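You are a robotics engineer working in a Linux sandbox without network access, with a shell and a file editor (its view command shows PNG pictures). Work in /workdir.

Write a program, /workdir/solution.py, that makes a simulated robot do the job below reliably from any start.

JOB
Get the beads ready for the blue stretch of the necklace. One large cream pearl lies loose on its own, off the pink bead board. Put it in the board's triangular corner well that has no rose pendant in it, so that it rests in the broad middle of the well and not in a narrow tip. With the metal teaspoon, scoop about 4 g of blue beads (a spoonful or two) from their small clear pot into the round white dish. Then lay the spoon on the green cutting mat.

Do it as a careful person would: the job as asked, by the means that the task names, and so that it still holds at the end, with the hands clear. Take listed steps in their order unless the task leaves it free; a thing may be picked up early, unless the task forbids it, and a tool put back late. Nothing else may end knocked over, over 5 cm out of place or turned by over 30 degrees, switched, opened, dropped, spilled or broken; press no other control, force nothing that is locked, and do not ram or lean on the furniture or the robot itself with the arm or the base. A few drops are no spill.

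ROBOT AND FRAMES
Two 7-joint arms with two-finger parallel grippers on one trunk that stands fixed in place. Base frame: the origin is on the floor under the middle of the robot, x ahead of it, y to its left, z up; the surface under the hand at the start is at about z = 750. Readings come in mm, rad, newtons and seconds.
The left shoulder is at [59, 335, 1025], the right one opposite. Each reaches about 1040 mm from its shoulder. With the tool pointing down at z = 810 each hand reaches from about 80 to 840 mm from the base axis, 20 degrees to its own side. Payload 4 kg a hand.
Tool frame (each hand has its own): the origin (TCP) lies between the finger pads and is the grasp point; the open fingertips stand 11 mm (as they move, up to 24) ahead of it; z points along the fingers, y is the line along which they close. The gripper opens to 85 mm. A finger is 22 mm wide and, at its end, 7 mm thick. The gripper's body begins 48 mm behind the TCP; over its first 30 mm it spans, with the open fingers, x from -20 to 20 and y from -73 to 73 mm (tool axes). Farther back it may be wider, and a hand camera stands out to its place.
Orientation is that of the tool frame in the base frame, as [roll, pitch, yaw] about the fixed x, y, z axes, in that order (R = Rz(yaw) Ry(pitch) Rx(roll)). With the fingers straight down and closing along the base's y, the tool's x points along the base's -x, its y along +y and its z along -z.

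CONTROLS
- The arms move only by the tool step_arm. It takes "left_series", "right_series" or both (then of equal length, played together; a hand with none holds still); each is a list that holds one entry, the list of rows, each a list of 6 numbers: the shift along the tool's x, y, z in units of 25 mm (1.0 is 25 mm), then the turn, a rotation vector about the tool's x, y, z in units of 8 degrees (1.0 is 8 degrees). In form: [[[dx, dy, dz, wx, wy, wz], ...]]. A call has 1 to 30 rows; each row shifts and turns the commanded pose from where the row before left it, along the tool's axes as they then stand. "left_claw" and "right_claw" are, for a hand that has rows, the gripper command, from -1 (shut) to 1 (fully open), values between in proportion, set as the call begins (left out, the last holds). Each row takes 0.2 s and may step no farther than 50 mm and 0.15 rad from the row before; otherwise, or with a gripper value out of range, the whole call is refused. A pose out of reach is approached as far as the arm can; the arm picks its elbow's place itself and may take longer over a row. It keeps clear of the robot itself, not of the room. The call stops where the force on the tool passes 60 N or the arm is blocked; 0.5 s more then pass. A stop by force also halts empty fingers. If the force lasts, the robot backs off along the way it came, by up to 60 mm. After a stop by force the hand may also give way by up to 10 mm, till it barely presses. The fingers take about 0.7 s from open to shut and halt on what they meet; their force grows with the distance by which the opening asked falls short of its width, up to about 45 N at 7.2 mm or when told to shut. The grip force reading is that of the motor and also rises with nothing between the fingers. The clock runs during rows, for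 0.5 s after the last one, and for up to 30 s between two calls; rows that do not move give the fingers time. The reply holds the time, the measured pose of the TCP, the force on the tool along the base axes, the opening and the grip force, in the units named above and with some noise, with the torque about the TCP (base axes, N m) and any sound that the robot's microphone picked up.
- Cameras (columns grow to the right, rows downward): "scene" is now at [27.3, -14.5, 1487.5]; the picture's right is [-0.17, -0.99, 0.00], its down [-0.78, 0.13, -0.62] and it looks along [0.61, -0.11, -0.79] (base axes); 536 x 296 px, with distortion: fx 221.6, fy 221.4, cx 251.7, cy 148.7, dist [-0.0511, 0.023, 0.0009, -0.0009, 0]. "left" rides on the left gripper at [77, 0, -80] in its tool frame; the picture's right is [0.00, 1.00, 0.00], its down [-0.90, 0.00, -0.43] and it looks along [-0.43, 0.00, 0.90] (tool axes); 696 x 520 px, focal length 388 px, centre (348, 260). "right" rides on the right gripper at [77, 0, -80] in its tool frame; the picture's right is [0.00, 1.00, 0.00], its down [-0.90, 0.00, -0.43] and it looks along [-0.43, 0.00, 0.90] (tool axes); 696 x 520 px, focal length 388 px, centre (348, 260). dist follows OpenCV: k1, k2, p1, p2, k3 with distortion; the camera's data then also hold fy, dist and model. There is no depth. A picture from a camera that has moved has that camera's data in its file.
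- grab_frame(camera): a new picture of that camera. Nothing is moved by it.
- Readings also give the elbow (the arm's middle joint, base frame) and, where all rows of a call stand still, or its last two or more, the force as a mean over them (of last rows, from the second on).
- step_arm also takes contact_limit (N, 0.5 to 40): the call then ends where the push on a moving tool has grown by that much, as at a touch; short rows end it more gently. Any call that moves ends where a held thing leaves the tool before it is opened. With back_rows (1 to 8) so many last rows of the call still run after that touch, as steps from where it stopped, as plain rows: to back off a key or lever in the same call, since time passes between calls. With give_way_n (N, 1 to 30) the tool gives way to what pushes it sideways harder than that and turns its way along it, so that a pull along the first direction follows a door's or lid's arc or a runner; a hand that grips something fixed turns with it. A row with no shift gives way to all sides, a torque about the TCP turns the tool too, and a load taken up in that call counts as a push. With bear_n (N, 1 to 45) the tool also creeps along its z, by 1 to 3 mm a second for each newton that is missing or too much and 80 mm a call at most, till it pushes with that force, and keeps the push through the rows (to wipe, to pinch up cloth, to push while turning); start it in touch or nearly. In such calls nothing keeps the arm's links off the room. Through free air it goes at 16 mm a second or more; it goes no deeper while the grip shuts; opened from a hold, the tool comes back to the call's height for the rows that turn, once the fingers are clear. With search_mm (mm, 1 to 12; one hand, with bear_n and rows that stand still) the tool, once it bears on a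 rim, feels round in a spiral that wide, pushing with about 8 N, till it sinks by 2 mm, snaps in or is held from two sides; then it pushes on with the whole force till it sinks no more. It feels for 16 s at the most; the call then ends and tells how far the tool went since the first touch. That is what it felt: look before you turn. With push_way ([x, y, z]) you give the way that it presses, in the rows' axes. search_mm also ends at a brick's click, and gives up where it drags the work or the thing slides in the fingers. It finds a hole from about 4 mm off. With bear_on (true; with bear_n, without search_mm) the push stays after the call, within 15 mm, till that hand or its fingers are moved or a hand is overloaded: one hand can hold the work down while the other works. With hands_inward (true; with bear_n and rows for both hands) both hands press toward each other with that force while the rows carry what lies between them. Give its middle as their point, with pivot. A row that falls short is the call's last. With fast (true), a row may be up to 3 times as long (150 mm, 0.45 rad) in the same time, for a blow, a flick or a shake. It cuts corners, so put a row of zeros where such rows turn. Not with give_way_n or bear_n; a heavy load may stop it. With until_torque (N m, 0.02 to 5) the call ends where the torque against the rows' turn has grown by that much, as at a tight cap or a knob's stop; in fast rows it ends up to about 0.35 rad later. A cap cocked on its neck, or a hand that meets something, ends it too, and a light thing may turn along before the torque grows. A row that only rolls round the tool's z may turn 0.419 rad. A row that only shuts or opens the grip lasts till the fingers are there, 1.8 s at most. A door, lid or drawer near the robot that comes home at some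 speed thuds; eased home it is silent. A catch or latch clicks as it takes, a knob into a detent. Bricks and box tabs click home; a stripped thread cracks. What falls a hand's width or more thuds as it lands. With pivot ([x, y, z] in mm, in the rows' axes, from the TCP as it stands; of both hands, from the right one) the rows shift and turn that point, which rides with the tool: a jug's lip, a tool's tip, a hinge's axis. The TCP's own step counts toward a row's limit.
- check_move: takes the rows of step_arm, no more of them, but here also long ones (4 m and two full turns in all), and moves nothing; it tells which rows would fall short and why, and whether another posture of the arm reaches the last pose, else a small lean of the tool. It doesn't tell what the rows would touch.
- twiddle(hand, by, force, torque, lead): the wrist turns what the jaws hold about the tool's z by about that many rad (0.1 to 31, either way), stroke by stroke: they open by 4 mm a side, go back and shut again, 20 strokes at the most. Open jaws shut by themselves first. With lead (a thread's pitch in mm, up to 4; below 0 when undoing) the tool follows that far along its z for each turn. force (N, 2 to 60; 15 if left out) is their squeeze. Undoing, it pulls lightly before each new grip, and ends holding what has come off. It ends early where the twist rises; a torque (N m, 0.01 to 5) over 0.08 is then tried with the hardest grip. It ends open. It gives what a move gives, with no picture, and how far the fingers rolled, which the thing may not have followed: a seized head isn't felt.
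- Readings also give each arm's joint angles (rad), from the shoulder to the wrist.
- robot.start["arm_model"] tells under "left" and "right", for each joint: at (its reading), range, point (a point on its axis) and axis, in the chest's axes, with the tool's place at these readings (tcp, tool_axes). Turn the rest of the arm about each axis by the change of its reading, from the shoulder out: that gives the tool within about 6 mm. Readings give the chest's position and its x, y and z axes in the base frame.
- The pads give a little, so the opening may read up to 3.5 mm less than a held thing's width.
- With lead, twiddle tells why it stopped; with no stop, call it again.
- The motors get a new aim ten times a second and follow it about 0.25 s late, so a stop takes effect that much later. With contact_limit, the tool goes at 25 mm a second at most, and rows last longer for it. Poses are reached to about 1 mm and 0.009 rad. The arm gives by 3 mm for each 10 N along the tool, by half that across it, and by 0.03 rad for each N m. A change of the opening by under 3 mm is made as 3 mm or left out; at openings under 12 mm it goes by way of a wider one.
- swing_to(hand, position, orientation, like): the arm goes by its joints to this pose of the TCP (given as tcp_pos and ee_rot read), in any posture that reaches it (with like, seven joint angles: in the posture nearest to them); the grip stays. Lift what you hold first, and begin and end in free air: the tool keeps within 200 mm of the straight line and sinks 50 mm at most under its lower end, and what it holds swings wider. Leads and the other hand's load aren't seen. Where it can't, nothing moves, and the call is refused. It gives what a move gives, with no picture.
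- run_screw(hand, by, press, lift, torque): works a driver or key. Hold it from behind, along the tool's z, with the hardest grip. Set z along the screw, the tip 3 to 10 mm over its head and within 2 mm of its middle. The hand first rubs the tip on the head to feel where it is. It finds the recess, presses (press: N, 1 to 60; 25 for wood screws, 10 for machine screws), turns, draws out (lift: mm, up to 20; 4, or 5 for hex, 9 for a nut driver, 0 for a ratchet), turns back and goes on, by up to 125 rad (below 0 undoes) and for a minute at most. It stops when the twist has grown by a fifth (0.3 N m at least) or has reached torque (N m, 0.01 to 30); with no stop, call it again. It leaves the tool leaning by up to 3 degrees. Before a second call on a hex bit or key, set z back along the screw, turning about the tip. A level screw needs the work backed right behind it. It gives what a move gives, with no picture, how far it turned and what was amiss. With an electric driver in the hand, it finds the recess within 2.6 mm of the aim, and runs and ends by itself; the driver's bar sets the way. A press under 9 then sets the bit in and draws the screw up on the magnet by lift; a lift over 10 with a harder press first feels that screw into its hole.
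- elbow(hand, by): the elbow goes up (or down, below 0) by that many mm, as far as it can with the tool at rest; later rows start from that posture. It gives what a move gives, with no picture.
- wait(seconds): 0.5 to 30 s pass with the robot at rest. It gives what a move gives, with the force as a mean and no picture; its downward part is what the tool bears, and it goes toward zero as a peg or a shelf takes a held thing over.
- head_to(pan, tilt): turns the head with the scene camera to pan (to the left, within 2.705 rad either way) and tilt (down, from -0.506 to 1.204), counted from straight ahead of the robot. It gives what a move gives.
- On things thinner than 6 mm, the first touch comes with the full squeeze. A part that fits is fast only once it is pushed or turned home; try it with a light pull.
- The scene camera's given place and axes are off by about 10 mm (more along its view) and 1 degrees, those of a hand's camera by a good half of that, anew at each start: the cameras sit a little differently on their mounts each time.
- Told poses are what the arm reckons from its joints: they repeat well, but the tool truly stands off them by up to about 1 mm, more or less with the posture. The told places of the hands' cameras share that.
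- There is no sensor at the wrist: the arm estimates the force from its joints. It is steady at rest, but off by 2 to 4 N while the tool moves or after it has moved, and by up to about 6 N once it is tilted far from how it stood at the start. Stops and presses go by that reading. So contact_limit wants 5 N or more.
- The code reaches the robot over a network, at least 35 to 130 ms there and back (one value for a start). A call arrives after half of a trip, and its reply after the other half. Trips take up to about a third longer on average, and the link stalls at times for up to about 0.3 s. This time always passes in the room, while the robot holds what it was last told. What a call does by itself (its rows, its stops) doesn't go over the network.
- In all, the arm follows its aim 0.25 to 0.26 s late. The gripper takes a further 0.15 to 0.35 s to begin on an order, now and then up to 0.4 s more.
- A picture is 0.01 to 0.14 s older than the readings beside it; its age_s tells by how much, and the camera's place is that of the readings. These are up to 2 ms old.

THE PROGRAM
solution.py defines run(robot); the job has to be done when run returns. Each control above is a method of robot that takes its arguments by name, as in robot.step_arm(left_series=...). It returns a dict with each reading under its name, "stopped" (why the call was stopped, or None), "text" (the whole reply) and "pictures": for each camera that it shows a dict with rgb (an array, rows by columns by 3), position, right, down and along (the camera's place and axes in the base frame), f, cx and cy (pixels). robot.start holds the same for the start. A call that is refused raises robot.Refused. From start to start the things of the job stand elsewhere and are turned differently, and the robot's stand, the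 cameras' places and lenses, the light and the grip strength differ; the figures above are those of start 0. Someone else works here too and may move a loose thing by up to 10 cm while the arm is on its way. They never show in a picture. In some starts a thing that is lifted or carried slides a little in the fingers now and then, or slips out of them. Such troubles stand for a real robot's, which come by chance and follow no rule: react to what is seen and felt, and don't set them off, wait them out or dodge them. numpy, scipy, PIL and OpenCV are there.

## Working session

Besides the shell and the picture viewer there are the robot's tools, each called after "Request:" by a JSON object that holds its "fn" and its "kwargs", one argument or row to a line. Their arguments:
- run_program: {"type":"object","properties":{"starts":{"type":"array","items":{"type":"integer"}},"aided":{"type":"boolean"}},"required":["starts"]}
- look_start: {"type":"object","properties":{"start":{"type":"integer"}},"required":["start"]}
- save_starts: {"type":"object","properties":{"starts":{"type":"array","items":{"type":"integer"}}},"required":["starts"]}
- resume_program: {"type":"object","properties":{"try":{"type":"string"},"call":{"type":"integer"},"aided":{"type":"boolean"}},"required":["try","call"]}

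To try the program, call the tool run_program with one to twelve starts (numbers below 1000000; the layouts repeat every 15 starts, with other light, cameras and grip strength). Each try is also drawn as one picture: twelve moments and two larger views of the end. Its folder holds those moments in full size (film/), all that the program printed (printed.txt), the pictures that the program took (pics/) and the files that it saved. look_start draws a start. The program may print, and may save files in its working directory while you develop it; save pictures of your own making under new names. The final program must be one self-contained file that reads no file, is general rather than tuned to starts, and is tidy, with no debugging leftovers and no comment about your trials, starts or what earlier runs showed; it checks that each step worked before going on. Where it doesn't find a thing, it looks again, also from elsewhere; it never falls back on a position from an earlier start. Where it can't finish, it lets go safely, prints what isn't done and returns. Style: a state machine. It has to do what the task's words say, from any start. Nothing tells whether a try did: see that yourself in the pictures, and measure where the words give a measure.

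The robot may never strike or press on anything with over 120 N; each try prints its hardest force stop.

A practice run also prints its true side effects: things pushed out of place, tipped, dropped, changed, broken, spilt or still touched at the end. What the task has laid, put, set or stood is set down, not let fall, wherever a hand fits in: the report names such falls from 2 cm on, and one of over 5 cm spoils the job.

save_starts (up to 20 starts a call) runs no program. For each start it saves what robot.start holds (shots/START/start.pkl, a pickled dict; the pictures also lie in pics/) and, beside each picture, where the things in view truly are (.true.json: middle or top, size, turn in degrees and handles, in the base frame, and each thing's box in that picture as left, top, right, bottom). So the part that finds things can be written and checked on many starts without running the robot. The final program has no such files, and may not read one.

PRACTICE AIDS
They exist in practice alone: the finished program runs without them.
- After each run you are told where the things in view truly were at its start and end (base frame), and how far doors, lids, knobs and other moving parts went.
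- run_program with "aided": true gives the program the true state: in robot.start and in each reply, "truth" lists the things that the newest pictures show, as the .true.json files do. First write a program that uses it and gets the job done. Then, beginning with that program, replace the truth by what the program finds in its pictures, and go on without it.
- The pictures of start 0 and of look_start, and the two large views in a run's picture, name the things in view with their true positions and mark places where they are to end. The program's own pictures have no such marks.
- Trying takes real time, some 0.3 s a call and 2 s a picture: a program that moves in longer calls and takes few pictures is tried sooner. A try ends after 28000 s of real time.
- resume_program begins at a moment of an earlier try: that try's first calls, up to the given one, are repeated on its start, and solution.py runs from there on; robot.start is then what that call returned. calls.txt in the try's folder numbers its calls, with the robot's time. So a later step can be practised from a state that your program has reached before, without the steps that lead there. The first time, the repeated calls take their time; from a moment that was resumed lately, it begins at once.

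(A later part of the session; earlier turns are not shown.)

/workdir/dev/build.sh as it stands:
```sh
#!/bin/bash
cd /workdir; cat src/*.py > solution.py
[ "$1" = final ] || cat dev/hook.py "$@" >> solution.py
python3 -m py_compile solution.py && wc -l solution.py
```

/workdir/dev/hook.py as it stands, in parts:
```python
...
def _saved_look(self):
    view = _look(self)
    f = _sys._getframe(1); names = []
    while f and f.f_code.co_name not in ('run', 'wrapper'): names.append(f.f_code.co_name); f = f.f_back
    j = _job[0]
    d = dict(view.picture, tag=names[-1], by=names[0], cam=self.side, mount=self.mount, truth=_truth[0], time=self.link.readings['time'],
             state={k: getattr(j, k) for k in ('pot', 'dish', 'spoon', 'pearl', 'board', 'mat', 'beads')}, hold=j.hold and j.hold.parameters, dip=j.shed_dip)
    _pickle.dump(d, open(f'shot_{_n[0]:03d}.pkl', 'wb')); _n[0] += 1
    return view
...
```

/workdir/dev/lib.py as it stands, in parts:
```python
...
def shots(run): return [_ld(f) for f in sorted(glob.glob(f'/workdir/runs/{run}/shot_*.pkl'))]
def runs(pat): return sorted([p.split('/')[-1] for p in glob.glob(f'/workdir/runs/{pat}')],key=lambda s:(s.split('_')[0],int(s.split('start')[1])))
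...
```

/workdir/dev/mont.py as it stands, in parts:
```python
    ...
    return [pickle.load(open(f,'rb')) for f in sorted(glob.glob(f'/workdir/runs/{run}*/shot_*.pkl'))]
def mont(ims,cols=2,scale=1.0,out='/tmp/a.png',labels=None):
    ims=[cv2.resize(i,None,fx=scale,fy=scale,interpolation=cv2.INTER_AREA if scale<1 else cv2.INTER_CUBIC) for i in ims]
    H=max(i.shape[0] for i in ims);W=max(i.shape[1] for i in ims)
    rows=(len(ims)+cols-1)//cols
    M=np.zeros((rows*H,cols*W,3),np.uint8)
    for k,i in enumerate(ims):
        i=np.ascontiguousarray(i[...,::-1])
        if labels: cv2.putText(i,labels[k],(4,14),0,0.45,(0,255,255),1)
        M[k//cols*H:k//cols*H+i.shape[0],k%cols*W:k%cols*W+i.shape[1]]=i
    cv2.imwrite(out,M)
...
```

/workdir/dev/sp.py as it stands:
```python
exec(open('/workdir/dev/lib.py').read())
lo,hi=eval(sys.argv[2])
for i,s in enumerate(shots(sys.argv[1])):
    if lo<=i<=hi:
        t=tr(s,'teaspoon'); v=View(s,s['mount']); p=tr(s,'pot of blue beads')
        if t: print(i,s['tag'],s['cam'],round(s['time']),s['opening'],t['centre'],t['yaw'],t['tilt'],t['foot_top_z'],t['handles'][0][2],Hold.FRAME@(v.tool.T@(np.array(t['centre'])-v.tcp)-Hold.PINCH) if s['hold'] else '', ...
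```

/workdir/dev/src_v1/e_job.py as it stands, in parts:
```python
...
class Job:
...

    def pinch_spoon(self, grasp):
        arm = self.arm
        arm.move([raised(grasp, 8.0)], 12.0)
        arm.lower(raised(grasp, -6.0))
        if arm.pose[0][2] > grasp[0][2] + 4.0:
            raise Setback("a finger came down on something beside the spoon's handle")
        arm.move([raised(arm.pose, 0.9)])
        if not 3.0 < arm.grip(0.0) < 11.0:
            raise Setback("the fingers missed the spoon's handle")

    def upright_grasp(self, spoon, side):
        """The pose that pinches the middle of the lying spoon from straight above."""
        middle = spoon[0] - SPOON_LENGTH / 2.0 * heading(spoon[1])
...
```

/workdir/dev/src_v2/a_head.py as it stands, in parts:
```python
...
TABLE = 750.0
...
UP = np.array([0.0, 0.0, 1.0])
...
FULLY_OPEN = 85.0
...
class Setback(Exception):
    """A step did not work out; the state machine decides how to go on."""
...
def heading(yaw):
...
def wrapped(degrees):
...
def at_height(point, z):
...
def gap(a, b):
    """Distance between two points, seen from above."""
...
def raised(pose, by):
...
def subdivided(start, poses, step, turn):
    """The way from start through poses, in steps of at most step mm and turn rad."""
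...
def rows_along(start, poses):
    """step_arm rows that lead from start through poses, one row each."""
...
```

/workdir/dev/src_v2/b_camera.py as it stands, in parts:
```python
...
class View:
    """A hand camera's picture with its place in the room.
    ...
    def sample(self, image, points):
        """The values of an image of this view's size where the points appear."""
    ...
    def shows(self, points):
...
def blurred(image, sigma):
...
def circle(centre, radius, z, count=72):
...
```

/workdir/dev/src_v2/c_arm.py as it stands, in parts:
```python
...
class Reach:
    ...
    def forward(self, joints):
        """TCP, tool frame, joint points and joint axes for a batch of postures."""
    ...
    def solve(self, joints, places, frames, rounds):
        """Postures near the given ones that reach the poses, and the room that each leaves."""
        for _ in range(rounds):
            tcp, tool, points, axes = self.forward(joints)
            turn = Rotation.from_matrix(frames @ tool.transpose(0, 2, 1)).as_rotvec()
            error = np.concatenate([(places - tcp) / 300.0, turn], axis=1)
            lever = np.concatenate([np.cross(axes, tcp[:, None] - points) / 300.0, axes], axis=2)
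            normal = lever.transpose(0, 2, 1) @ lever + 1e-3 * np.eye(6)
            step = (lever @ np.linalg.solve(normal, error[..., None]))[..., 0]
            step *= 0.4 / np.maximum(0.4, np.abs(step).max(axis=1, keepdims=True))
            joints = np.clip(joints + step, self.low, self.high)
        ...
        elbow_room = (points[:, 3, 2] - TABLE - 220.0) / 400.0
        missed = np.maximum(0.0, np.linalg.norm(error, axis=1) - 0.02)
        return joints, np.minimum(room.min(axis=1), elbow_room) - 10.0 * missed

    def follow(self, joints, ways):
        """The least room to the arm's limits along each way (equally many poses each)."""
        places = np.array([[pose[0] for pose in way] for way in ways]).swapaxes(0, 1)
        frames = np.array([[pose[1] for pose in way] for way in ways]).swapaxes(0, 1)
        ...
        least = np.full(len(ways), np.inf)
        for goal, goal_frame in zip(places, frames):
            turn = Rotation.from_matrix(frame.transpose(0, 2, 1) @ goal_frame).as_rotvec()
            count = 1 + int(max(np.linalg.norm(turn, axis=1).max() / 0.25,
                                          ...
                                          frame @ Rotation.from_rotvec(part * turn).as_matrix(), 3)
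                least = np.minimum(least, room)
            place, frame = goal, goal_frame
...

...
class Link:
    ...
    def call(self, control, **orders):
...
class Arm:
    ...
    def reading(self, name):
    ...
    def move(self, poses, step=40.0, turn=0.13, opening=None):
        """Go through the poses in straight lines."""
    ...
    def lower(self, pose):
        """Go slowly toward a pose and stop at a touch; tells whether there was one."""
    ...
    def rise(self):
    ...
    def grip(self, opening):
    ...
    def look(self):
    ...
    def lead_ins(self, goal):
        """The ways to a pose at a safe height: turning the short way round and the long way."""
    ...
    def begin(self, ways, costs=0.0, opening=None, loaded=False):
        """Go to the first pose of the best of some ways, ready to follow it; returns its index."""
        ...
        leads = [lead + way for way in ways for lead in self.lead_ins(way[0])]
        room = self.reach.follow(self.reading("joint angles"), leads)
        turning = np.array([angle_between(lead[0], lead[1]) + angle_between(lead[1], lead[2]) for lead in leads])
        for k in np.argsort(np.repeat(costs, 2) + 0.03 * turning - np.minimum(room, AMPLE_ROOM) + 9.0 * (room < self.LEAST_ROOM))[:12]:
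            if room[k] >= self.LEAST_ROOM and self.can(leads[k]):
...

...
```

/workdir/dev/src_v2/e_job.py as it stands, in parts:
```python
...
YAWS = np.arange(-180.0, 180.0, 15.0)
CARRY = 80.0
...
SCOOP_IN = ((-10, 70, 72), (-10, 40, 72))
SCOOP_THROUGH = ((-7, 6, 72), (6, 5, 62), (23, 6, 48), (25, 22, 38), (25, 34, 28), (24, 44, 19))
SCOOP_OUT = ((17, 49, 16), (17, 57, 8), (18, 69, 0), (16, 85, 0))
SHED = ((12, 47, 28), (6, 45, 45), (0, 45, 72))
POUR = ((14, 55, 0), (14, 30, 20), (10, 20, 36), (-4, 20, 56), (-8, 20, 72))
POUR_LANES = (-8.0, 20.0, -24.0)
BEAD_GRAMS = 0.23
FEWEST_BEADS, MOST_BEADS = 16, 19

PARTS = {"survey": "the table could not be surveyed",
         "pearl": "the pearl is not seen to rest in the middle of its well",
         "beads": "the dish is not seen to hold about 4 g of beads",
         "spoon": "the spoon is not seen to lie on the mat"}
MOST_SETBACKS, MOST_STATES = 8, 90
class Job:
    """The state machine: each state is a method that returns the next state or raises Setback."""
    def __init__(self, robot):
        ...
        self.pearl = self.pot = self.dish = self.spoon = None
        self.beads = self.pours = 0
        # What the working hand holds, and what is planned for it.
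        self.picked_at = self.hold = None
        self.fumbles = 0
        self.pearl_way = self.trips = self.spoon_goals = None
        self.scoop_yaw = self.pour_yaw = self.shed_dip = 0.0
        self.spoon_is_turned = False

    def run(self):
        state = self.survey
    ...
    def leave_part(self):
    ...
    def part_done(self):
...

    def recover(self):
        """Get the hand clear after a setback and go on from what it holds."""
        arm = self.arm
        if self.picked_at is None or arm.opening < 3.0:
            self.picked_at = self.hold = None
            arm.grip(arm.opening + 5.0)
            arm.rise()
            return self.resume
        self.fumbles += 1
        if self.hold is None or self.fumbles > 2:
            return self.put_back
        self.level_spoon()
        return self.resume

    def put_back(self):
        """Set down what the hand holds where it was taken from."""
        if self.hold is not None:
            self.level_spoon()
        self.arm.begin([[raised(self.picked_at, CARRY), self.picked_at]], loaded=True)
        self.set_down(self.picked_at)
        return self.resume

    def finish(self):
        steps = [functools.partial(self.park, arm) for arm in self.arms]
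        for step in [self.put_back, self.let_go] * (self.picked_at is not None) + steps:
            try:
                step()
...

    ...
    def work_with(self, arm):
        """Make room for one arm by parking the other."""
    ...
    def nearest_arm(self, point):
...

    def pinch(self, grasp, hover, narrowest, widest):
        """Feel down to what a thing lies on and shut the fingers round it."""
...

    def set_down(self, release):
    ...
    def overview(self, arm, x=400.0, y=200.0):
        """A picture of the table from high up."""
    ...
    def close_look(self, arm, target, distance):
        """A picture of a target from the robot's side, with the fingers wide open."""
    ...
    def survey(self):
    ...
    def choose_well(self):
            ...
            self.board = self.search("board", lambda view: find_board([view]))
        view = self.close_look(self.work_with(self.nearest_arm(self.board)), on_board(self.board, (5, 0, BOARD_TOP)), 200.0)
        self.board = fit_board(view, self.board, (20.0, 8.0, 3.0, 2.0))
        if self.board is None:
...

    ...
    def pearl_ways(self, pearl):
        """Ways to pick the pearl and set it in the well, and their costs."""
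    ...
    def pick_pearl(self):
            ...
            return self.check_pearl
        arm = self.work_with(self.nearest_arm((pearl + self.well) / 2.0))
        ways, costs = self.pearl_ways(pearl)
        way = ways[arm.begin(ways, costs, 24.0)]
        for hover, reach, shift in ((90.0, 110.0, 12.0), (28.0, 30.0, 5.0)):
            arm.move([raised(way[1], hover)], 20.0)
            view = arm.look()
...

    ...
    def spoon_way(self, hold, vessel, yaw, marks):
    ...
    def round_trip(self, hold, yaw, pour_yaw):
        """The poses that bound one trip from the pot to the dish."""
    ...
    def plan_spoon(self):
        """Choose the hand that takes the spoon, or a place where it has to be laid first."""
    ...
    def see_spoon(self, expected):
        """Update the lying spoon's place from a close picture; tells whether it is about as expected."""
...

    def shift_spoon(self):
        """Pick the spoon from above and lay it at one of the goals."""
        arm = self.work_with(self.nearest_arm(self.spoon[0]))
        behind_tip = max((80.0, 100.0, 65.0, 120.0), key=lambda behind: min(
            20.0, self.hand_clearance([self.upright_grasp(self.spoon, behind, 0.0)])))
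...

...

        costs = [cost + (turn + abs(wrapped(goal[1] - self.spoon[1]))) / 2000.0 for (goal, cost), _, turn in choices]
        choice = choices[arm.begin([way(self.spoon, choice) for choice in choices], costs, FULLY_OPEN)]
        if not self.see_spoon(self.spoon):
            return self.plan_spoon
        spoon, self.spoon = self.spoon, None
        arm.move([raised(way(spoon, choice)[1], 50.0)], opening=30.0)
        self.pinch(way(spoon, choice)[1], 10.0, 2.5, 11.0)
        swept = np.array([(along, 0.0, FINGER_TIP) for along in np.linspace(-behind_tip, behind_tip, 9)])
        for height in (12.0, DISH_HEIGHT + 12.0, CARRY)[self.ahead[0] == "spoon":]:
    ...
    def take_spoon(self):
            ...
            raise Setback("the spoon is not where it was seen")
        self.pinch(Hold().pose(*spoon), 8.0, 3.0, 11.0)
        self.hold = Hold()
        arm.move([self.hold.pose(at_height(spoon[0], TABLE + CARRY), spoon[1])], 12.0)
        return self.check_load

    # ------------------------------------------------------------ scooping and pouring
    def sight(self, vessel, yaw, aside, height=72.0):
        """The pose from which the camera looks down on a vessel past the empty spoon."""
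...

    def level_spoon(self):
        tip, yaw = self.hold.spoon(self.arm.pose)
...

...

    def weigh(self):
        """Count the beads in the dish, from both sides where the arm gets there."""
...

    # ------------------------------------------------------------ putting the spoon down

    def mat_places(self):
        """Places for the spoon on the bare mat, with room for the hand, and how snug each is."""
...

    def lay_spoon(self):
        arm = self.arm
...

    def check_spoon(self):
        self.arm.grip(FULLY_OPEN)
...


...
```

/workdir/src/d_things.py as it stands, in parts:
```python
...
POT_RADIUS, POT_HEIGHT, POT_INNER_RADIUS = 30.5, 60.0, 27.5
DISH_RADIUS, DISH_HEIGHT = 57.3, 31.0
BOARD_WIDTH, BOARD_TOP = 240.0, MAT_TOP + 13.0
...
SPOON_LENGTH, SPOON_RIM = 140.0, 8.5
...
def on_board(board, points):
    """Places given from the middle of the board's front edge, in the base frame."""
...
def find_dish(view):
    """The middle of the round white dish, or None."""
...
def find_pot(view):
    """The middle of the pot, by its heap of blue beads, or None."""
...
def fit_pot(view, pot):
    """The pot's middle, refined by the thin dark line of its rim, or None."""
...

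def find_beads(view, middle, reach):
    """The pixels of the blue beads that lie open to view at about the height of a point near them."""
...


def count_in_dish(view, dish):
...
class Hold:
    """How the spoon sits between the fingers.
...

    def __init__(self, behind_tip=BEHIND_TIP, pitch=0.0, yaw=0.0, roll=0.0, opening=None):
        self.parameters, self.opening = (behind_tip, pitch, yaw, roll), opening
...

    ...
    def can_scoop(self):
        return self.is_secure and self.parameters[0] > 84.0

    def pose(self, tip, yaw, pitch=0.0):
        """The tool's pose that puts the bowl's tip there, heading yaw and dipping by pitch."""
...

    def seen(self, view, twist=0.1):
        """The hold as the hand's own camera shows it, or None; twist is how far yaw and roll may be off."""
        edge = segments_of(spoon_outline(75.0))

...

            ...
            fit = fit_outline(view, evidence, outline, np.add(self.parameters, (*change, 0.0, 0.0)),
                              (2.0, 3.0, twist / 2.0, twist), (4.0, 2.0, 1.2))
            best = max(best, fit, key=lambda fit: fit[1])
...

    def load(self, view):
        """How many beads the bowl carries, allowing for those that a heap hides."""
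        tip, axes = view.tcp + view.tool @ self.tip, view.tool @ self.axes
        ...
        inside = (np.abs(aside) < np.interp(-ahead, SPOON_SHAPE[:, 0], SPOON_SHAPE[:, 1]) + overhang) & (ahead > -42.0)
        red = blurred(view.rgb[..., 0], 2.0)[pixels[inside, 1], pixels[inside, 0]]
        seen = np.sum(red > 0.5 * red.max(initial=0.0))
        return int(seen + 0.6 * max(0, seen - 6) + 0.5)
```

```bash
cd /workdir; python3 - <<'E'
def edit(p, pairs):
    s=open(p).read()
    for a,b in pairs:
        assert s.count(a)==1, (s.count(a), a)
        s=s.replace(a,b)
    open(p,'w').write(s)
def cut(p,a,b,new):
    s=open(p).read(); i=s.index(a); j=s.index(b,i)
    open(p,'w').write(s[:i]+new+s[j:])

edit('src/d_things.py',[
('''        red = blurred(view.rgb[..., 0], 2.0)[pixels[inside, 1], pixels[inside, 0]]
        seen = np.sum(red > 0.5 * red.max(initial=0.0))
''','''        red, _, blue = blurred(view.rgb, 2.0)[pixels[inside, 1], pixels[inside, 0]].T
        paleness = red * red / blue
        seen = np.sum(paleness > 0.45 * paleness.max(initial=0.0))
'''),
('"""How many beads the bowl carries, allowing for those that a heap hides."""','"""How many beads the bowl carries, without their darker mirror images, with those that a heap hides."""'),
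('self.parameters[0] > 84.0','self.parameters[0] > 80.0'),
('''def find_beads(view''','''def heap_is_at(view, pot):
    """Whether the heap of blue beads is still at the pot's place, as far as that is in view."""
    points = circle(pot, 0.7 * POT_INNER_RADIUS, TABLE + 24.0, 24)
    seen = view.shows(points)
    return not seen.any() or np.mean(view.sample(view.blue, points)[seen] > 0.3) > 0.7


def find_beads(view'''),
])

edit('src/c_arm.py',[
('''    def follow(self, joints, ways):
        """The least room to the arm's limits along each way (equally many poses each)."""
''','''    def follow(self, joints, ways, lead=0):
        """The least room to the arm's limits along each way (equally many poses each).

        Over the first lead poses the arm may still be leaving a limit at which it stands.
        """
'''),
('''        for goal, goal_frame in zip(places, frames):
''','''        grace = np.maximum(0.0, 0.1 - self.solve(joints, place, frame, 1)[1])
        for k, (goal, goal_frame) in enumerate(zip(places, frames)):
'''),
('least = np.minimum(least, room)','least = np.minimum(least, room + grace * (k < lead))'),
('room = self.reach.follow(self.reading("joint angles"), leads)','room = self.reach.follow(self.reading("joint angles"), leads, 2)'),
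('(room < self.LEAST_ROOM))[:12]','(room < self.LEAST_ROOM))[:20]'),
])

J='src/e_job.py'
edit(J,[
('''FEWEST_BEADS, MOST_BEADS = 16, 19
''','''FEWEST_BEADS, MOST_BEADS = 16, 19
# Beads that stay in the bowl, and the dip at which the others roll off.
SHED_DIPS = ((4, 43), (7, 39), (9, 36))
# Openings under which the fingers hold nothing, and hold the handle by its flat sides.
EMPTY, FLAT = 1.5, 3.8
'''),
('self.beads = self.pours = 0','self.beads = self.load = self.pours = 0'),
('''        self.picked_at = self.hold = None
        self.fumbles = 0
''','''        self.picked_at = self.hold = self.spoon_home = None
        self.fumbles = 0
'''),
('''        self.spoon_is_turned = False

    def run''','''        self.spoon_is_turned = self.spoon_was_held = False

    def run'''),
('''        view = self.close_look(self.work_with(self.nearest_arm(self.board)), on_board(self.board, (5, 0, BOARD_TOP)), 200.0)
''','''        view = self.close_look(self.work_with(self.nearest_arm(self.board)), on_board(self.board, (22, 0, BOARD_TOP)),
                               200.0 + 15.0 * self.setbacks)
'''),
('''    def pinch(self, grasp''','''    def begin_with_either(self, point, ways, costs, opening):
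        """Begin the best way with the arm nearest to a point, or else with the other."""
        nearest, other = sorted(self.arms, key=lambda arm: gap(arm.reach.shoulder, point))
        try:
            return self.work_with(nearest).begin(ways, costs, opening)
        except Setback:
            return self.work_with(other).begin(ways, costs, opening)

    def pinch(self, grasp'''),
('''        arm = self.work_with(self.nearest_arm((pearl + self.well) / 2.0))
        ways, costs = self.pearl_ways(pearl)
        way = ways[arm.begin(ways, costs, 24.0)]
''','''        ways, costs = self.pearl_ways(pearl)
        way = ways[self.begin_with_either((pearl + self.well) / 2.0, ways, costs, 24.0)]
        arm = self.arm
'''),
('''        arm = self.work_with(self.nearest_arm(self.spoon[0]))
        behind_tip''','''        behind_tip'''),
('''        choice = choices[arm.begin([way(self.spoon, choice) for choice in choices], costs, FULLY_OPEN)]
        if not self.see_spoon(self.spoon):
            return self.plan_spoon
        spoon, self.spoon = self.spoon, None
        arm.move([raised(way(spoon, choice)[1], 50.0)], opening=30.0)
        self.pinch(way(spoon, choice)[1], 10.0, 2.5, 11.0)
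''','''        choice = choices[self.begin_with_either(self.spoon[0], [way(self.spoon, choice) for choice in choices],
                                                costs, FULLY_OPEN)]
        if not self.see_spoon(self.spoon):
            return self.plan_spoon
        arm, spoon, self.spoon = self.arm, self.spoon, None
        arm.move([raised(way(spoon, choice)[1], 50.0)], opening=30.0)
        self.pinch_spoon(way(spoon, choice)[1])
'''),
('''    def shift_spoon(self):''','''    def pinch_spoon(self, grasp):
        """Pinch the handle; a spoon that was held before may rest askew and is pressed level first."""
        arm = self.arm
        if self.spoon_was_held:
            arm.move([raised(grasp, 19.0)], 6.0, opening=0.0)
            arm.lower(raised(grasp, 3.0))
            arm.move([raised(grasp, 19.0)], 6.0)
            arm.grip(26.0)
        self.spoon_was_held = True
        self.pinch(grasp, 14.0, 4.5, 9.5)

    def shift_spoon(self):'''),
('''        self.pinch(Hold().pose(*spoon), 8.0, 3.0, 11.0)
        self.hold = Hold()
        arm.move([self.hold.pose(at_height(spoon[0], TABLE + CARRY), spoon[1])], 12.0)
        return self.check_load
''','''        self.pinch_spoon(Hold().pose(*spoon))
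        self.hold, self.spoon_home = Hold(opening=arm.opening), spoon
        arm.move([self.hold.pose(at_height(spoon[0], TABLE + CARRY), spoon[1])], 12.0)
        if not self.follow_hold(arm.look(), twist=4.0) or not self.hold.is_secure:
            return self.put_back
        return self.check_load if self.load else self.aim_at_pot
'''),
])
cut(J,'    def recover(self):','    def finish(self):','''    def recover(self):
        """Get the hand clear after a setback and go on from what it holds."""
        arm = self.arm
        if self.picked_at is None or arm.opening < EMPTY:
            self.picked_at = self.hold = None
            arm.grip(arm.opening + 5.0)
            arm.rise()
            return self.resume
        self.fumbles += 1
        if self.hold is None:
            return self.put_back
        if self.fumbles < 5:
            tip, _ = self.hold.spoon(arm.pose)
            arm.move([raised(arm.pose, max(0.0, TABLE + CARRY + 10.0 - tip[2]))], 15.0)
        return self.put_back if self.fumbles > 2 or arm.opening < FLAT else self.resume

    def put_back(self):
        """Set down what the hand holds, if it can where it was taken from."""
        if self.hold is None:
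            self.arm.begin([[raised(self.picked_at, CARRY), self.picked_at]], loaded=True)
            self.set_down(self.picked_at)
        else:
            self.lay_at([(self.spoon_home, -1.0)] + self.mat_places())
        return self.resume

''')
cut(J,'    def level_spoon(self):','    def weigh(self):','''    def follow_hold(self, view, twist=0.1):
        """Follow the spoon as it slides in the fingers; tells whether it was seen as well as felt."""
        if self.arm.opening < FLAT:
            raise Setback("the spoon has turned on its side")
        felt = self.hold.felt(self.arm.opening)
        self.hold = felt.seen(view, twist) or felt
        return self.hold is not felt

    def check_load(self):
        """Choose what to do by the number of beads on the spoon."""
        view = self.arm.look()
        self.follow_hold(view)
        self.load = self.hold.load(view)
        if self.load == 0:
            return self.aim_at_pot
        maybe_hidden = 2 * (self.load >= 6 and self.shed_dip == 0.0)
        return self.pour if self.beads == 0 or self.beads + self.load + maybe_hidden <= MOST_BEADS else self.shed

    def aim_at_pot(self):
        arm, hold = self.arm, self.hold
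        if self.pot is None or self.dish is None or not hold.can_scoop:
            return self.put_back
        choices = list(itertools.product(YAWS, (-70.0, -35.0, 0.0, 35.0, 70.0), (55.0, -55.0)))
        ways = [[self.sight(self.pot, yaw, aside, CARRY), *self.round_trip(hold, yaw, yaw + turn)]
                for yaw, turn, aside in choices]
        costs = [abs(turn) / 1000.0 + 0.05 * (gap(self.pot + aside * heading(yaw + 90.0), self.dish) < DISH_RADIUS + 35.0)
                 for yaw, turn, aside in choices]
        self.scoop_yaw, turn, _ = choices[arm.begin(ways, costs)]
        self.pour_yaw = self.scoop_yaw + turn
        expected, view = self.pot, arm.look()
        self.pot = find_pot(view)
        if self.pot is None:
            arm.move([raised(arm.pose, 120.0)])
            self.pot = find_pot(arm.look())
            return self.aim_at_pot
        if gap(self.pot, expected) > 15.0:
            return self.aim_at_pot
        rim = fit_pot(view, self.pot)
        if rim is None or not self.follow_hold(view):
            raise Setback("the pot's rim or the spoon's bowl was not made out")
        self.pot = rim
        return self.scoop if self.hold.can_scoop else self.put_back

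    def scoop(self):
        arm, hold, yaw = self.arm, self.hold, self.scoop_yaw
        arm.move(self.spoon_way(hold, self.pot, yaw, ((-10, CARRY, 50), SCOOP_IN[0])), 20.0)
        if abs(arm.opening - hold.opening) > 0.25 or not heap_is_at(arm.look(), self.pot):
            raise Setback("the spoon has slid or the pot has moved")
        arm.move(self.spoon_way(hold, self.pot, yaw, SCOOP_IN[1:]), 10.0)
        arm.move(self.spoon_way(hold, self.pot, yaw, SCOOP_THROUGH + SCOOP_OUT), 5.0, 0.05)
        self.shed_dip = 0.0
        return self.check_load

    def shed(self):
        """Tip some beads back into the pot, a little more steeply each time."""
        arm = self.arm
        if self.pot is None:
            return self.put_back
        ways = [self.spoon_way(self.hold, self.pot, yaw, (SCOOP_OUT[-1], SHED[-1])) for yaw in YAWS]
        if gap(arm.pose[0], self.spoon_way(self.hold, self.pot, self.scoop_yaw, SCOOP_OUT)[-1][0]) > 15.0:
            self.scoop_yaw = YAWS[arm.begin(ways, np.abs(wrapped(YAWS - self.scoop_yaw)) / 500.0, loaded=True)]
        view = arm.look()
        self.follow_hold(view)
        rim = fit_pot(view, self.pot)
        self.pot = self.pot if rim is None else rim
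        self.shed_dip = min(SHED[-1][2], max(self.shed_dip + 2.5, np.interp(MOST_BEADS - self.beads, *zip(*SHED_DIPS))))
        marks = np.array(SCOOP_OUT[::-1] + SHED)
        down = [*marks[marks[:, 2] < self.shed_dip], [np.interp(self.shed_dip, marks[:, 2], column) for column in marks.T]]
        way = self.spoon_way(self.hold, self.pot, self.scoop_yaw, down)
        arm.move(way, 8.0, 0.06)
        arm.move(way[-2::-1], 8.0, 0.09)
        return self.check_load

    def pour(self):
        arm = self.arm
        if self.dish is None:
            return self.put_back
        ways = [self.spoon_way(self.hold, self.dish, yaw, ((8, CARRY, 0), POUR[-1])) for yaw in YAWS]
        self.pour_yaw = yaw = YAWS[arm.begin(ways, np.abs(wrapped(YAWS - self.pour_yaw)) / 500.0, loaded=True)]
        expected, self.dish = self.dish, find_dish(arm.look())
        if self.dish is None:
            arm.move([raised(arm.pose, 140.0)], 20.0)
            self.dish = find_dish(arm.look())
            return self.pour
        if gap(self.dish, expected) > 15.0:
            return self.pour
        lane = self.dish + POUR_LANES[self.pours % len(POUR_LANES)] * heading(yaw + 90.0)
        self.pours += 1
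        self.counted = False
        for _ in range(3):
            hold = self.hold.felt(max(arm.opening, FLAT))
            arm.move(self.spoon_way(hold, lane, yaw, POUR), 6.0, 0.06)
            arm.move(self.spoon_way(hold, lane, yaw, ((0, 34, 35), (12, 50, -6))), 10.0)
            arm.move(self.spoon_way(hold, self.dish, yaw, ((30, 72, 0),)), 15.0)
            self.load = self.hold.felt(max(arm.opening, FLAT)).load(arm.look())
            if self.load == 0:
                break
        return self.weigh

''')
cut(J,'    def lay_spoon(self):','    def check_spoon(self):','''    def lay_at(self, places):
        """Lay the held spoon down at the best of some places."""
        arm = self.arm
        ways = [[self.hold.pose(at_height(tip, TABLE + CARRY), yaw), self.hold.pose(tip, yaw)] for (tip, yaw), _ in places]
        costs = [cost + gap(tip, arm.pose[0]) / 2000.0 for (tip, _), cost in places]
        spoon = places[arm.begin(ways, costs, loaded=self.load > 0)][0]
        if arm.opening > FLAT:
            self.follow_hold(arm.look())
        release = self.hold.pose(*spoon)
        ground = spoon[0][2] - SPOON_RIM
        release = raised(release, max(0.0, ground + 0.5 - (release[0] + release[1] @ Hold.CORNER)[2]))
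        arm.move([raised(release, 10.0)], 12.0)
        self.set_down(release)
        self.spoon, self.spoon_is_turned = spoon, True

    def lay_spoon(self):
        self.lay_at(self.mat_places())
        return self.check_spoon

''')
E
grep -n "counted\|level_spoon\|measured\|is_sound" src/*.py; python3 /tmp/l.py | tr '|' '\n' | awk '{printf "%s:%s ", $1,$2}'
cat > /tmp/h.py <<'E'
exec(open('/workdir/dev/lib.py').read())
for r in runs('019_*'):
  o=[]
  for i,s in enumerate(shots(r)):
    if s['tag']=='scoop':
        v=View(s,s['mount']); pot=s['state']['pot']
        def f(p):
            P=circle(p,19.,TABLE+24,24); seen=v.shows(P); return round(float(np.mean(v.sample(v.blue,P)[seen]>.3)),2) if seen.any() else None, int(seen.sum())
        o.append((f(pot),[f(pot+25*heading(a))[0] for a in (0,90,180,270)]))
  print(r,o[:3])
E
python3 /tmp/h.py
```

```text
src/e_job.py:633:        self.counted = False
0:L0 0:L3 2:L2 2:L2 2:L2 2:L3 3:L3 4:L4 4:L5 5:L6 6:L6 7:L6 7:L6 7:L8 7:L8 7:L8 8:L6 8:L8 8:L8 8:L8 8:L8 8:L9 9:L6 9:L6 9:L6 9:L6 9:L6 9:L8 9:L9 9:L9 9:L9 9:L9 9:L9 9:L9 9:L11 10:L8 10:L8 10:L9 10:L9 10:L9 10:L9 10:L9 10:L11 10:L11 10:L11 10:L12 10:L12 10:L12 11:L8 11:L9 11:L9 11:L11 12:L11 13:L11 15:L12 16:L14 : 019_start0 [((1.0, 15), [0.56, 0.36, 0.36, 1.0]), ((1.0, 20), [0.64, 0.4, 0.4, 0.73]), ((0.95, 19), [0.41, 0.36, 0.35, 0.86])]
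019_start1 [((1.0, 20), [0.5, 1.0, 0.44, 0.44]), ((1.0, 18), [0.5, 1.0, 0.41, 0.36]), ((0.94, 17), [0.62, 1.0, 0.35, 0.32])]
019_start2 [((1.0, 25), [0.62, 0.36, 0.44, 0.36])]
019_start3 [((1.0, 17), [1.0, 0.47, 0.48, 0.47]), ((1.0, 20), [0.48, 0.56, 0.67, 0.67])]
019_start4 [((1.0, 15), [0.8, 0.36, 0.48, 0.6])]
019_start7 [((0.96, 25), [0.32, 0.36, 0.36, 0.57]), ((1.0, 25), [0.36, 0.36, 0.36, 0.57]), ((1.0, 18), [0.38, 0.36, 0.47, 1.0])]
```

```bash
cd /workdir; cat > dev/ed.py <<'E'
def edit(p, pairs):
    s=open(p).read()
    for a,b in pairs:
        assert s.count(a)==1, (s.count(a), a)
        s=s.replace(a,b)
    open(p,'w').write(s)
def cut(p,a,b,new):
    s=open(p).read(); i=s.index(a); j=s.index(b,i)
    open(p,'w').write(s[:i]+new+s[j:])
J='/workdir/src/e_job.py'; D='/workdir/src/d_things.py'; C='/workdir/src/c_arm.py'; B='/workdir/src/b_camera.py'; A='/workdir/src/a_head.py'
E
python3 - <<'E'
exec(open('/workdir/dev/ed.py').read())
edit(J,[
('''        if gap(arm.pose[0], self.spoon_way(self.hold, self.pot, self.scoop_yaw, SCOOP_OUT)[-1][0]) > 15.0:
            self.scoop_yaw = YAWS[arm.begin(ways, np.abs(wrapped(YAWS - self.scoop_yaw)) / 500.0, loaded=True)]
''','''        self.scoop_yaw = YAWS[arm.begin(ways, np.abs(wrapped(YAWS - self.scoop_yaw)) / 50.0, loaded=True)]
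'''),
('self.beads = self.load = self.pours = 0','self.beads = self.load = self.scoops = self.pours = 0\n        self.counted = True'),
('''        self.pours += 1
        self.counted = False
''','''        self.pours, self.counted = self.pours + 1, False
'''),
('''        self.shed_dip = 0.0
        return self.check_load''','''        self.scoops, self.shed_dip = self.scoops + 1, 0.0
        return self.check_load'''),
('''        if self.load == 0:
            return self.aim_at_pot
''','''        if self.load == 0:
            return self.aim_at_pot if self.counted else self.weigh
'''),
('return self.check_load if self.load else self.aim_at_pot','return self.check_load if self.scoops else self.aim_at_pot'),
('''            self.picked_at = self.hold = None
            arm.grip(arm.opening + 5.0)
''','''            self.picked_at = self.hold = None
            self.counted &= self.load == 0
            arm.grip(arm.opening + 5.0)
'''),
])
cut(J,'    def weigh(self):','    # ------------------------------------------------------------ putting','''    def weigh(self):
        """Count the beads in the dish from two sides, since one may hide another."""
        arm, counts = self.arm, []
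        if self.dish is None:
            return self.put_back
        for aside in (70.0, -70.0):
            arm.begin([[self.sight(self.dish, yaw, aside)] for yaw in YAWS], np.abs(wrapped(YAWS - self.pour_yaw)) / 100.0)
            counts.append(count_in_dish(arm.look(), self.dish))
        self.beads, self.counted, self.fumbles = max(counts), True, 0
        if self.beads > MOST_BEADS + 2:
            self.leave_part()
            return self.resume
        return self.part_done() if self.beads >= FEWEST_BEADS - (self.scoops > 3) else self.aim_at_pot

''')
E
cat > dev/x_body.py <<'E'
def run(robot):
    job=Job(robot); arm=job.arms[0]
    job.work_with(arm); job.overview(arm)
    rng=np.random.default_rng(0); out=[]
    while len(out)<260:
        pot=np.array([rng.uniform(320,560),rng.uniform(-300,300),TABLE]); yaw=rng.uniform(-180,180); dip=rng.choice([0,30,72])
        pose=Hold().pose(pot+(80-dip)*UP,yaw,dip)
        wrist=pose[0]-300*pose[1][:,2]
        if wrist[0]>300: continue
        for lead in arm.lead_ins(pose):
            if arm.reach.follow(arm.reading('joint angles'),[lead+[pose]])[0]>0.04:
                j=np.array([arm.reading('joint angles')])
                for p in subdivided(arm.pose,lead+[pose],60,0.2): j,_=arm.reach.solve(j,p[0][None],p[1][None],3)
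                t=arm.link.call('check_move',left_series=[rows_along(arm.pose,lead+[pose])])['text']
                out.append((pose,arm.reach.forward(j)[2][0],t)); break
    _pickle.dump(out,open('body.pkl','wb'))
    # spoon levelling
    job.survey(); job.ahead=['beads','spoon']; job.plan_spoon(); job.take_spoon(); arm=job.arm
    for roll in (18,-18,28):
        tip,yaw=job.spoon_home
        h=Hold(*job.hold.parameters[:3],-roll); rel=h.pose(tip+3*UP,yaw)
        arm.move([raised(rel,12)],12); job.set_down(rel); arm.look()
        job.spoon=job.spoon_home; job.plan_spoon(); print(job.take_spoon().__name__, job.hold.parameters)
E
dev/build.sh dev/x_body.py
```

```text
1671 solution.py
```

Request:
{"fn": "run_program", "kwargs": {
  "starts": [1],
  "aided": true
}}

```text
start 1: the program crashed; ended at 128 s after 327 calls; force stops 0; side effects: none; picture: runs/020_start1/film.png
truly, at the start (base frame, mm): 8 mm cream pearl bead middle [600.0, -160.0, 754.0], turned -90.0 degrees; bead board corner well top [744.0, -92.0, 755.0], turned -90.0 degrees; teaspoon middle [519.0, 431.0, 757.0], turned 120.0 degrees; pot of blue beads middle [423.0, 91.0, 780.0], turned -178.0 degrees; sorting dish middle [564.0, 126.0, 766.0], turned -16.0 degrees; cutting mat middle [868.0, 0.0, 751.0], turned -90.0 degrees; rose pendant middle [730.0, 65.0, 769.0], turned -90.0 degrees; beading line spool middle [821.0, 216.0, 773.0], turned -90.0 degrees
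truly, at the end (base frame, mm): bead board corner well top [744.0, -92.0, 755.0], turned -90.0 degrees; teaspoon middle [518.0, 431.0, 757.0], turned 120.0 degrees; pot of blue beads middle [423.0, 91.0, 780.0], turned -178.0 degrees; sorting dish middle [564.0, 126.0, 766.0], turned -16.0 degrees; cutting mat middle [868.0, 0.0, 751.0], turned -90.0 degrees; microfibre cloth middle [758.0, 533.0, 753.0], its own corners [[653.0, 631.0, 754.0], [658.0, 434.0, 753.0], [856.0, 438.0, 753.0], [852.0, 635.0, 754.0]], 100% lying open; beading line spool middle [821.0, 216.0, 773.0], turned -90.0 degrees; bangle stand middle [899.0, 318.0, 808.0], turned -90.0 degrees; gift box middle [740.0, 700.0, 764.0], turned -84.0 degrees; rose pendant middle [730.0, 65.0, 769.0], turned -90.0 degrees
truly, parts that move: 4 mm silver ring lid turns from 0 (shut) to 105 (open) degrees: -0 at the start, -0 to -0 on the way, -0 at the end; 4 mm gold ring lid turns from 0 (shut) to 105 (open) degrees: -0 at the start, -0 to -0 on the way, -0 at the end; 5 mm silver ring lid turns from 0 (shut) to 105 (open) degrees: -0 at the start, -0 to -0 on the way, -0 at the end; 5 mm gold ring lid turns from 0 (shut) to 105 (open) degrees: -0 at the start, -0 to -0 on the way, -0 at the end; 6 mm silver ring lid turns from 0 (shut) to 105 (open) degrees: -0 at the start, -0 to -0 on the way, -0 at the end; 6 mm gold ring lid turns from 0 (shut) to 105 (open) degrees: -0 at the start, -0 to -0 on the way, -0 at the end; 7 mm silver ring lid turns from 0 (shut) to 105 (open) degrees: -0 at the start, -0 to -0 on the way, -0 at the end
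Traceback (most recent call last):
  File "solution.py", line 1670, in run
    arm.move([raised(rel,12)],12); job.set_down(rel); arm.look()
                                                      ~~~~~~~~^^
  File "solution.py", line 1616, in _saved_look
    d = dict(view.picture, tag=names[-1], by=names[0], cam=self.side, mount=self.mount, truth=_truth[0], time=self.link.readings['time'],
                               ~~~~~^^^^
IndexError: list index out of range
```

```bash
cd /workdir; sed -i "s/f = _sys._getframe(1); names = \[\]/f = _sys._getframe(1); names = ['x'] * (f.f_code.co_name == 'run')/" dev/hook.py
cat > /tmp/b.py <<'E'
exec(open('/workdir/dev/lib.py').read())
out=pickle.load(open('runs/020_start1/body.pkl','rb'))
im=np.full((500,1000,3),255,np.uint8)
import collections; c=collections.Counter()
for pose,P,t in out:
    k='ok' if 'short' not in t else 'body' if "robot's body" in t else 'arm' if 'other arm' in t else 'itself' if 'itself' in t else 'else'
    c[k]+=1
    col=dict(ok=(0,170,0),body=(255,0,0),arm=(255,0,255),itself=(0,0,0)).get(k,(0,0,255))
    w=P[5]; cv2.circle(im,(int(500-w[1]),int(400-w[0])),4 if w[2]>1040 else 2,col,-1)
    if k=='else' and c[k]<4: print(t[:200])
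for x in range(-100,400,50): cv2.line(im,(0,400-x),(999,400-x),(220,220,220)); cv2.putText(im,str(x),(0,400-x),0,.4,(0,0,0))
for y in range(-400,500,100): cv2.line(im,(500-y,0),(500-y,499),(220,220,220)); cv2.putText(im,str(y),(500-y,495),0,.4,(0,0,0))
print(c, np.linalg.norm(P[5]-pose[0]), P)
cv2.imwrite('/tmp/a.png',im[...,::-1])
E
python3 /tmp/b.py; python3 - <<'E'
s=open('/workdir/dev/x_body.py').read()
i=s.index('    job.work_with'); j=s.index('    # spoon lev')
open('/workdir/dev/x_level.py','w').write(s[:i]+s[j:])
E
dev/build.sh dev/x_level.py
```

```text
Counter({'ok': 241, 'arm': 16, 'body': 3}) 309.50016606999355 [[  60.17  329.99  896.6 ]
 [  61.39  335.21 1025.  ]
 [ 174.24  315.17 1201.49]
 [ 280.93  285.62 1380.58]
 [ 283.19  149.6  1222.52]
 [ 286.54   82.13 1140.87]
 [ 332.16  142.91  991.59]]
1657 solution.py
```

View /tmp/a.png

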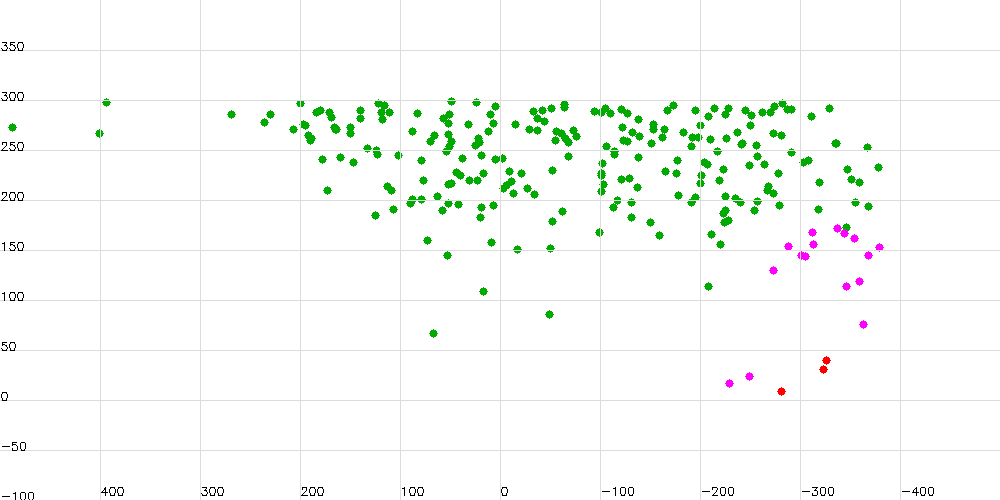

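Request:
{"fn": "run_program", "kwargs": {
  "starts": [1],
  "aided": true
}}

```text
start 1: the program crashed; ended at 78 s after 50 calls; force stops 0; side effects: none; picture: runs/021_start1/film.png
truly, at the start (base frame, mm): 8 mm cream pearl bead middle [600.0, -160.0, 754.0], turned -90.0 degrees; bead board corner well top [744.0, -92.0, 755.0], turned -90.0 degrees; teaspoon middle [519.0, 431.0, 757.0], turned 120.0 degrees; pot of blue beads middle [423.0, 91.0, 780.0], turned -178.0 degrees; sorting dish middle [564.0, 126.0, 766.0], turned -16.0 degrees; cutting mat middle [868.0, 0.0, 751.0], turned -90.0 degrees; rose pendant middle [730.0, 65.0, 769.0], turned -90.0 degrees; beading line spool middle [821.0, 216.0, 773.0], turned -90.0 degrees
truly, at the end (base frame, mm): bead board corner well top [744.0, -92.0, 755.0], turned -90.0 degrees; teaspoon middle [436.0, 431.0, 757.0], turned 116.0 degrees; pot of blue beads middle [423.0, 91.0, 780.0], turned -178.0 degrees; sorting dish middle [564.0, 126.0, 766.0], turned -16.0 degrees; cutting mat middle [868.0, 0.0, 751.0], turned -90.0 degrees; microfibre cloth middle [758.0, 533.0, 753.0], its own corners [[653.0, 631.0, 754.0], [658.0, 434.0, 753.0], [856.0, 438.0, 753.0], [852.0, 635.0, 754.0]], 100% lying open; bangle stand middle [899.0, 318.0, 808.0], turned -90.0 degrees; gift box middle [740.0, 700.0, 764.0], turned -84.0 degrees; rose pendant middle [730.0, 65.0, 769.0], turned -90.0 degrees; brass polish tin middle [925.0, 620.0, 760.0], turned -90.0 degrees
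truly, parts that move: 4 mm silver ring lid turns from 0 (shut) to 105 (open) degrees: -0 at the start, -0 to -0 on the way, -0 at the end; 4 mm gold ring lid turns from 0 (shut) to 105 (open) degrees: -0 at the start, -0 to -0 on the way, -0 at the end; 5 mm silver ring lid turns from 0 (shut) to 105 (open) degrees: -0 at the start, -0 to -0 on the way, -0 at the end; 5 mm gold ring lid turns from 0 (shut) to 105 (open) degrees: -0 at the start, -0 to -0 on the way, -0 at the end; 6 mm silver ring lid turns from 0 (shut) to 105 (open) degrees: -0 at the start, -0 to -0 on the way, -0 at the end; 6 mm gold ring lid turns from 0 (shut) to 105 (open) degrees: -0 at the start, -0 to -0 on the way, -0 at the end; 7 mm silver ring lid turns from 0 (shut) to 105 (open) degrees: -0 at the start, -0 to -0 on the way, -0 at the end; beading line end turns from 0 (shut) to 150 (open) degrees: 0 at the start, 0 to 0 on the way, 0 at the end
Traceback (most recent call last):
  File "solution.py", line 1652, in run
    job.survey(); job.ahead=['beads','spoon']; job.plan_spoon(); job.take_spoon(); arm=job.arm
                                                                 ~~~~~~~~~~~~~~^^
  File "solution.py", line 1631, in wrapper
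    return f(self)
  File "solution.py", line 1409, in take_spoon
    raise Setback("the spoon is not where it was seen")
<run_path>.Setback: the spoon is not where it was seen
```

```bash
cd /workdir; python3 - <<'E'
exec(open('/workdir/dev/ed.py').read())
edit(C,[
('''        missed = np.maximum(0.0, np.linalg.norm(error, axis=1) - 0.02)
        return joints, np.minimum(room.min(axis=1), elbow_room) - 10.0 * missed
''','''        wrist = points[:, 5, :2] - self.shoulder[:2] * [1.0, -1.0]
        wrist_room = np.minimum(np.linalg.norm(wrist, axis=1) - 125.0, wrist[:, 0]) / 250.0
        missed = np.maximum(0.0, np.linalg.norm(error, axis=1) - 0.02)
        return joints, np.min([room.min(axis=1), elbow_room, wrist_room], axis=0) - 10.0 * missed
''')])
E
cat > dev/x_level.py <<'E'
_rolls=[18,-18,28,None]
def _aim(job):
    arm=job.arm; roll=_rolls.pop(0)
    print('held',np.round(job.hold.parameters,1),arm.opening)
    if roll is None:
        job.ahead=[]; return job.finish
    tip,yaw=job.spoon_home
    h=Hold(*job.hold.parameters[:3],-roll); rel=h.pose(tip+3*UP,yaw)
    arm.move([raised(rel,12)],12); job.set_down(rel); arm.look()
    job.spoon=job.spoon_home
    return job.plan_spoon
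Job.aim_at_pot=_aim
del PARTS['pearl']
E
dev/build.sh dev/x_level.py
```

```text
1663 solution.py
```

Request:
{"fn": "run_program", "kwargs": {
  "starts": [1],
  "aided": true
}}

```text
start 1: the program ran to its end; ended at 189 s after 129 calls; force stops 0; side effects: none; picture: runs/022_start1/film.png
truly, at the start (base frame, mm): 8 mm cream pearl bead middle [600.0, -160.0, 754.0], turned -90.0 degrees; bead board corner well top [744.0, -92.0, 755.0], turned -90.0 degrees; teaspoon middle [519.0, 431.0, 757.0], turned 120.0 degrees; pot of blue beads middle [423.0, 91.0, 780.0], turned -178.0 degrees; sorting dish middle [564.0, 126.0, 766.0], turned -16.0 degrees; cutting mat middle [868.0, 0.0, 751.0], turned -90.0 degrees; rose pendant middle [730.0, 65.0, 769.0], turned -90.0 degrees; beading line spool middle [821.0, 216.0, 773.0], turned -90.0 degrees
truly, at the end (base frame, mm): bead board corner well top [744.0, -92.0, 755.0], turned -90.0 degrees; teaspoon middle [511.0, 426.0, 757.0], turned 121.0 degrees; pot of blue beads middle [423.0, 91.0, 780.0], turned -178.0 degrees; sorting dish middle [564.0, 126.0, 766.0], turned -16.0 degrees; cutting mat middle [868.0, 0.0, 751.0], turned -90.0 degrees
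truly, parts that move: 4 mm silver ring lid turns from 0 (shut) to 105 (open) degrees: -0 at the start, -0 to -0 on the way, -0 at the end; 4 mm gold ring lid turns from 0 (shut) to 105 (open) degrees: -0 at the start, -0 to -0 on the way, -0 at the end; 5 mm silver ring lid turns from 0 (shut) to 105 (open) degrees: -0 at the start, -0 to -0 on the way, -0 at the end; 5 mm gold ring lid turns from 0 (shut) to 105 (open) degrees: -0 at the start, -0 to -0 on the way, -0 at the end; 6 mm silver ring lid turns from 0 (shut) to 105 (open) degrees: -0 at the start, -0 to -0 on the way, -0 at the end; 6 mm gold ring lid turns from 0 (shut) to 105 (open) degrees: -0 at the start, -0 to -0 on the way, -0 at the end; 7 mm silver ring lid turns from 0 (shut) to 105 (open) degrees: -0 at the start, -0 to -0 on the way, -0 at the end
held [97.5 -1.9 -0.2 -5.4] 7.7
held [98.  -1.3  1.3 -0.4] 7.7
held [97.6 -1.4 -0.5 -5.5] 7.7
held [97.7 -1.8 -1.9 -6.6] 8.0
Not done: the dish is not seen to hold about 4 g of beads; the spoon is not seen to lie on the mat.
```

```bash
cd /workdir; cat runs/022_start1/printed.txt | cut -c1-150; python3 dev/sp.py 022_start1 12,40 | cut -c1-110
```

```text
held [97.5 -1.9 -0.2 -5.4] 7.7
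held [98.  -1.3  1.3 -0.4] 7.7
held [97.6 -1.4 -0.5 -5.5] 7.7
held [97.7 -1.8 -1.9 -6.6] 8.0
Not done: the dish is not seen to hold about 4 g of beads; the spoon is not seen to lie on the mat.
12 take_spoon left 76 60.5 [519.0, 431.0, 757.0] 120.0 0 [750.0, 764.0] 757.0  [423.0, 91.0]
13 take_spoon left 78 26.2 [519.0, 431.0, 757.0] 120.0 0 [750.0, 764.0] 757.0  [423.0, 91.0]
14 take_spoon left 87 7.7 [518.0, 431.0, 830.0] 120.0 0 [822.0, 837.0] 829.0 [28.19 -0.52  0.35] [423.0, 91.0]
15 _aim left 96 23.7 [519.0, 430.0, 757.0] 120.0 18 [746.0, 769.0] 757.0  [423.0, 91.0]
16 take_spoon left 98 60.5 [519.0, 430.0, 757.0] 120.0 18 [746.0, 769.0] 757.0  [423.0, 91.0]
17 take_spoon left 100 25.6 [519.0, 430.0, 757.0] 120.0 18 [746.0, 769.0] 757.0  [423.0, 91.0]
18 take_spoon left 116 7.7 [519.0, 431.0, 827.0] 120.0 3 [820.0, 835.0] 827.0 [28.34  0.07 -0.9 ] [423.0, 91.0
19 _aim left 125 23.7 [519.0, 431.0, 757.0] 118.0 13 [747.0, 768.0] 757.0  [423.0, 91.0]
20 take_spoon left 128 60.8 [519.0, 431.0, 757.0] 118.0 13 [747.0, 768.0] 757.0  [423.0, 91.0]
21 take_spoon left 130 25.6 [519.0, 431.0, 757.0] 118.0 13 [747.0, 768.0] 757.0  [423.0, 91.0]
22 take_spoon left 146 7.7 [519.0, 431.0, 828.0] 119.0 0 [821.0, 835.0] 828.0 [28.04 -0.4  -0.22] [423.0, 91.0
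23 _aim left 155 23.7 [514.0, 427.0, 757.0] 120.0 13 [747.0, 768.0] 757.0  [423.0, 91.0]
24 take_spoon left 157 60.8 [514.0, 427.0, 757.0] 120.0 13 [747.0, 768.0] 757.0  [423.0, 91.0]
25 take_spoon left 160 25.6 [514.0, 427.0, 757.0] 120.0 13 [747.0, 768.0] 757.0  [423.0, 91.0]
26 take_spoon left 175 8.0 [515.0, 427.0, 829.0] 119.0 2 [821.0, 837.0] 828.0 [27.39 -1.03 -0.4 ] [423.0, 91.0
27 put_back left 177 8.0 [513.0, 427.0, 827.0] 121.0 6 [817.0, 837.0] 827.0 [28.1  -1.33 -0.23] [423.0, 91.0]
```

```bash
cd /workdir; python3 - <<'E'
exec(open('/workdir/dev/ed.py').read())
edit(D,[
('''    def seen(self, view, twist=0.1):
        """The hold as the hand's own camera shows it, or None; twist is how far yaw and roll may be off."""
''','''    def seen(self, view, roll=0.01):
        """The hold as the hand's own camera shows it, allowing for so much roll, or None."""
'''),
('(2.0, 3.0, twist / 2.0, twist)','(2.0, 3.0, 0.6, roll)'),
])
edit(J,[
('''        if not self.follow_hold(arm.look(), twist=4.0) or not self.hold.is_secure:
            return self.put_back
''','''        seen = self.hold.felt(arm.opening).seen(arm.look(), roll=4.0)
        if seen is None or not seen.is_secure:
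            return self.put_back
'''),
('def follow_hold(self, view, twist=0.1):','def follow_hold(self, view):'),
('felt.seen(view, twist) or felt','felt.seen(view) or felt'),
])
E
dev/build.sh
```

```text
1651 solution.py
```

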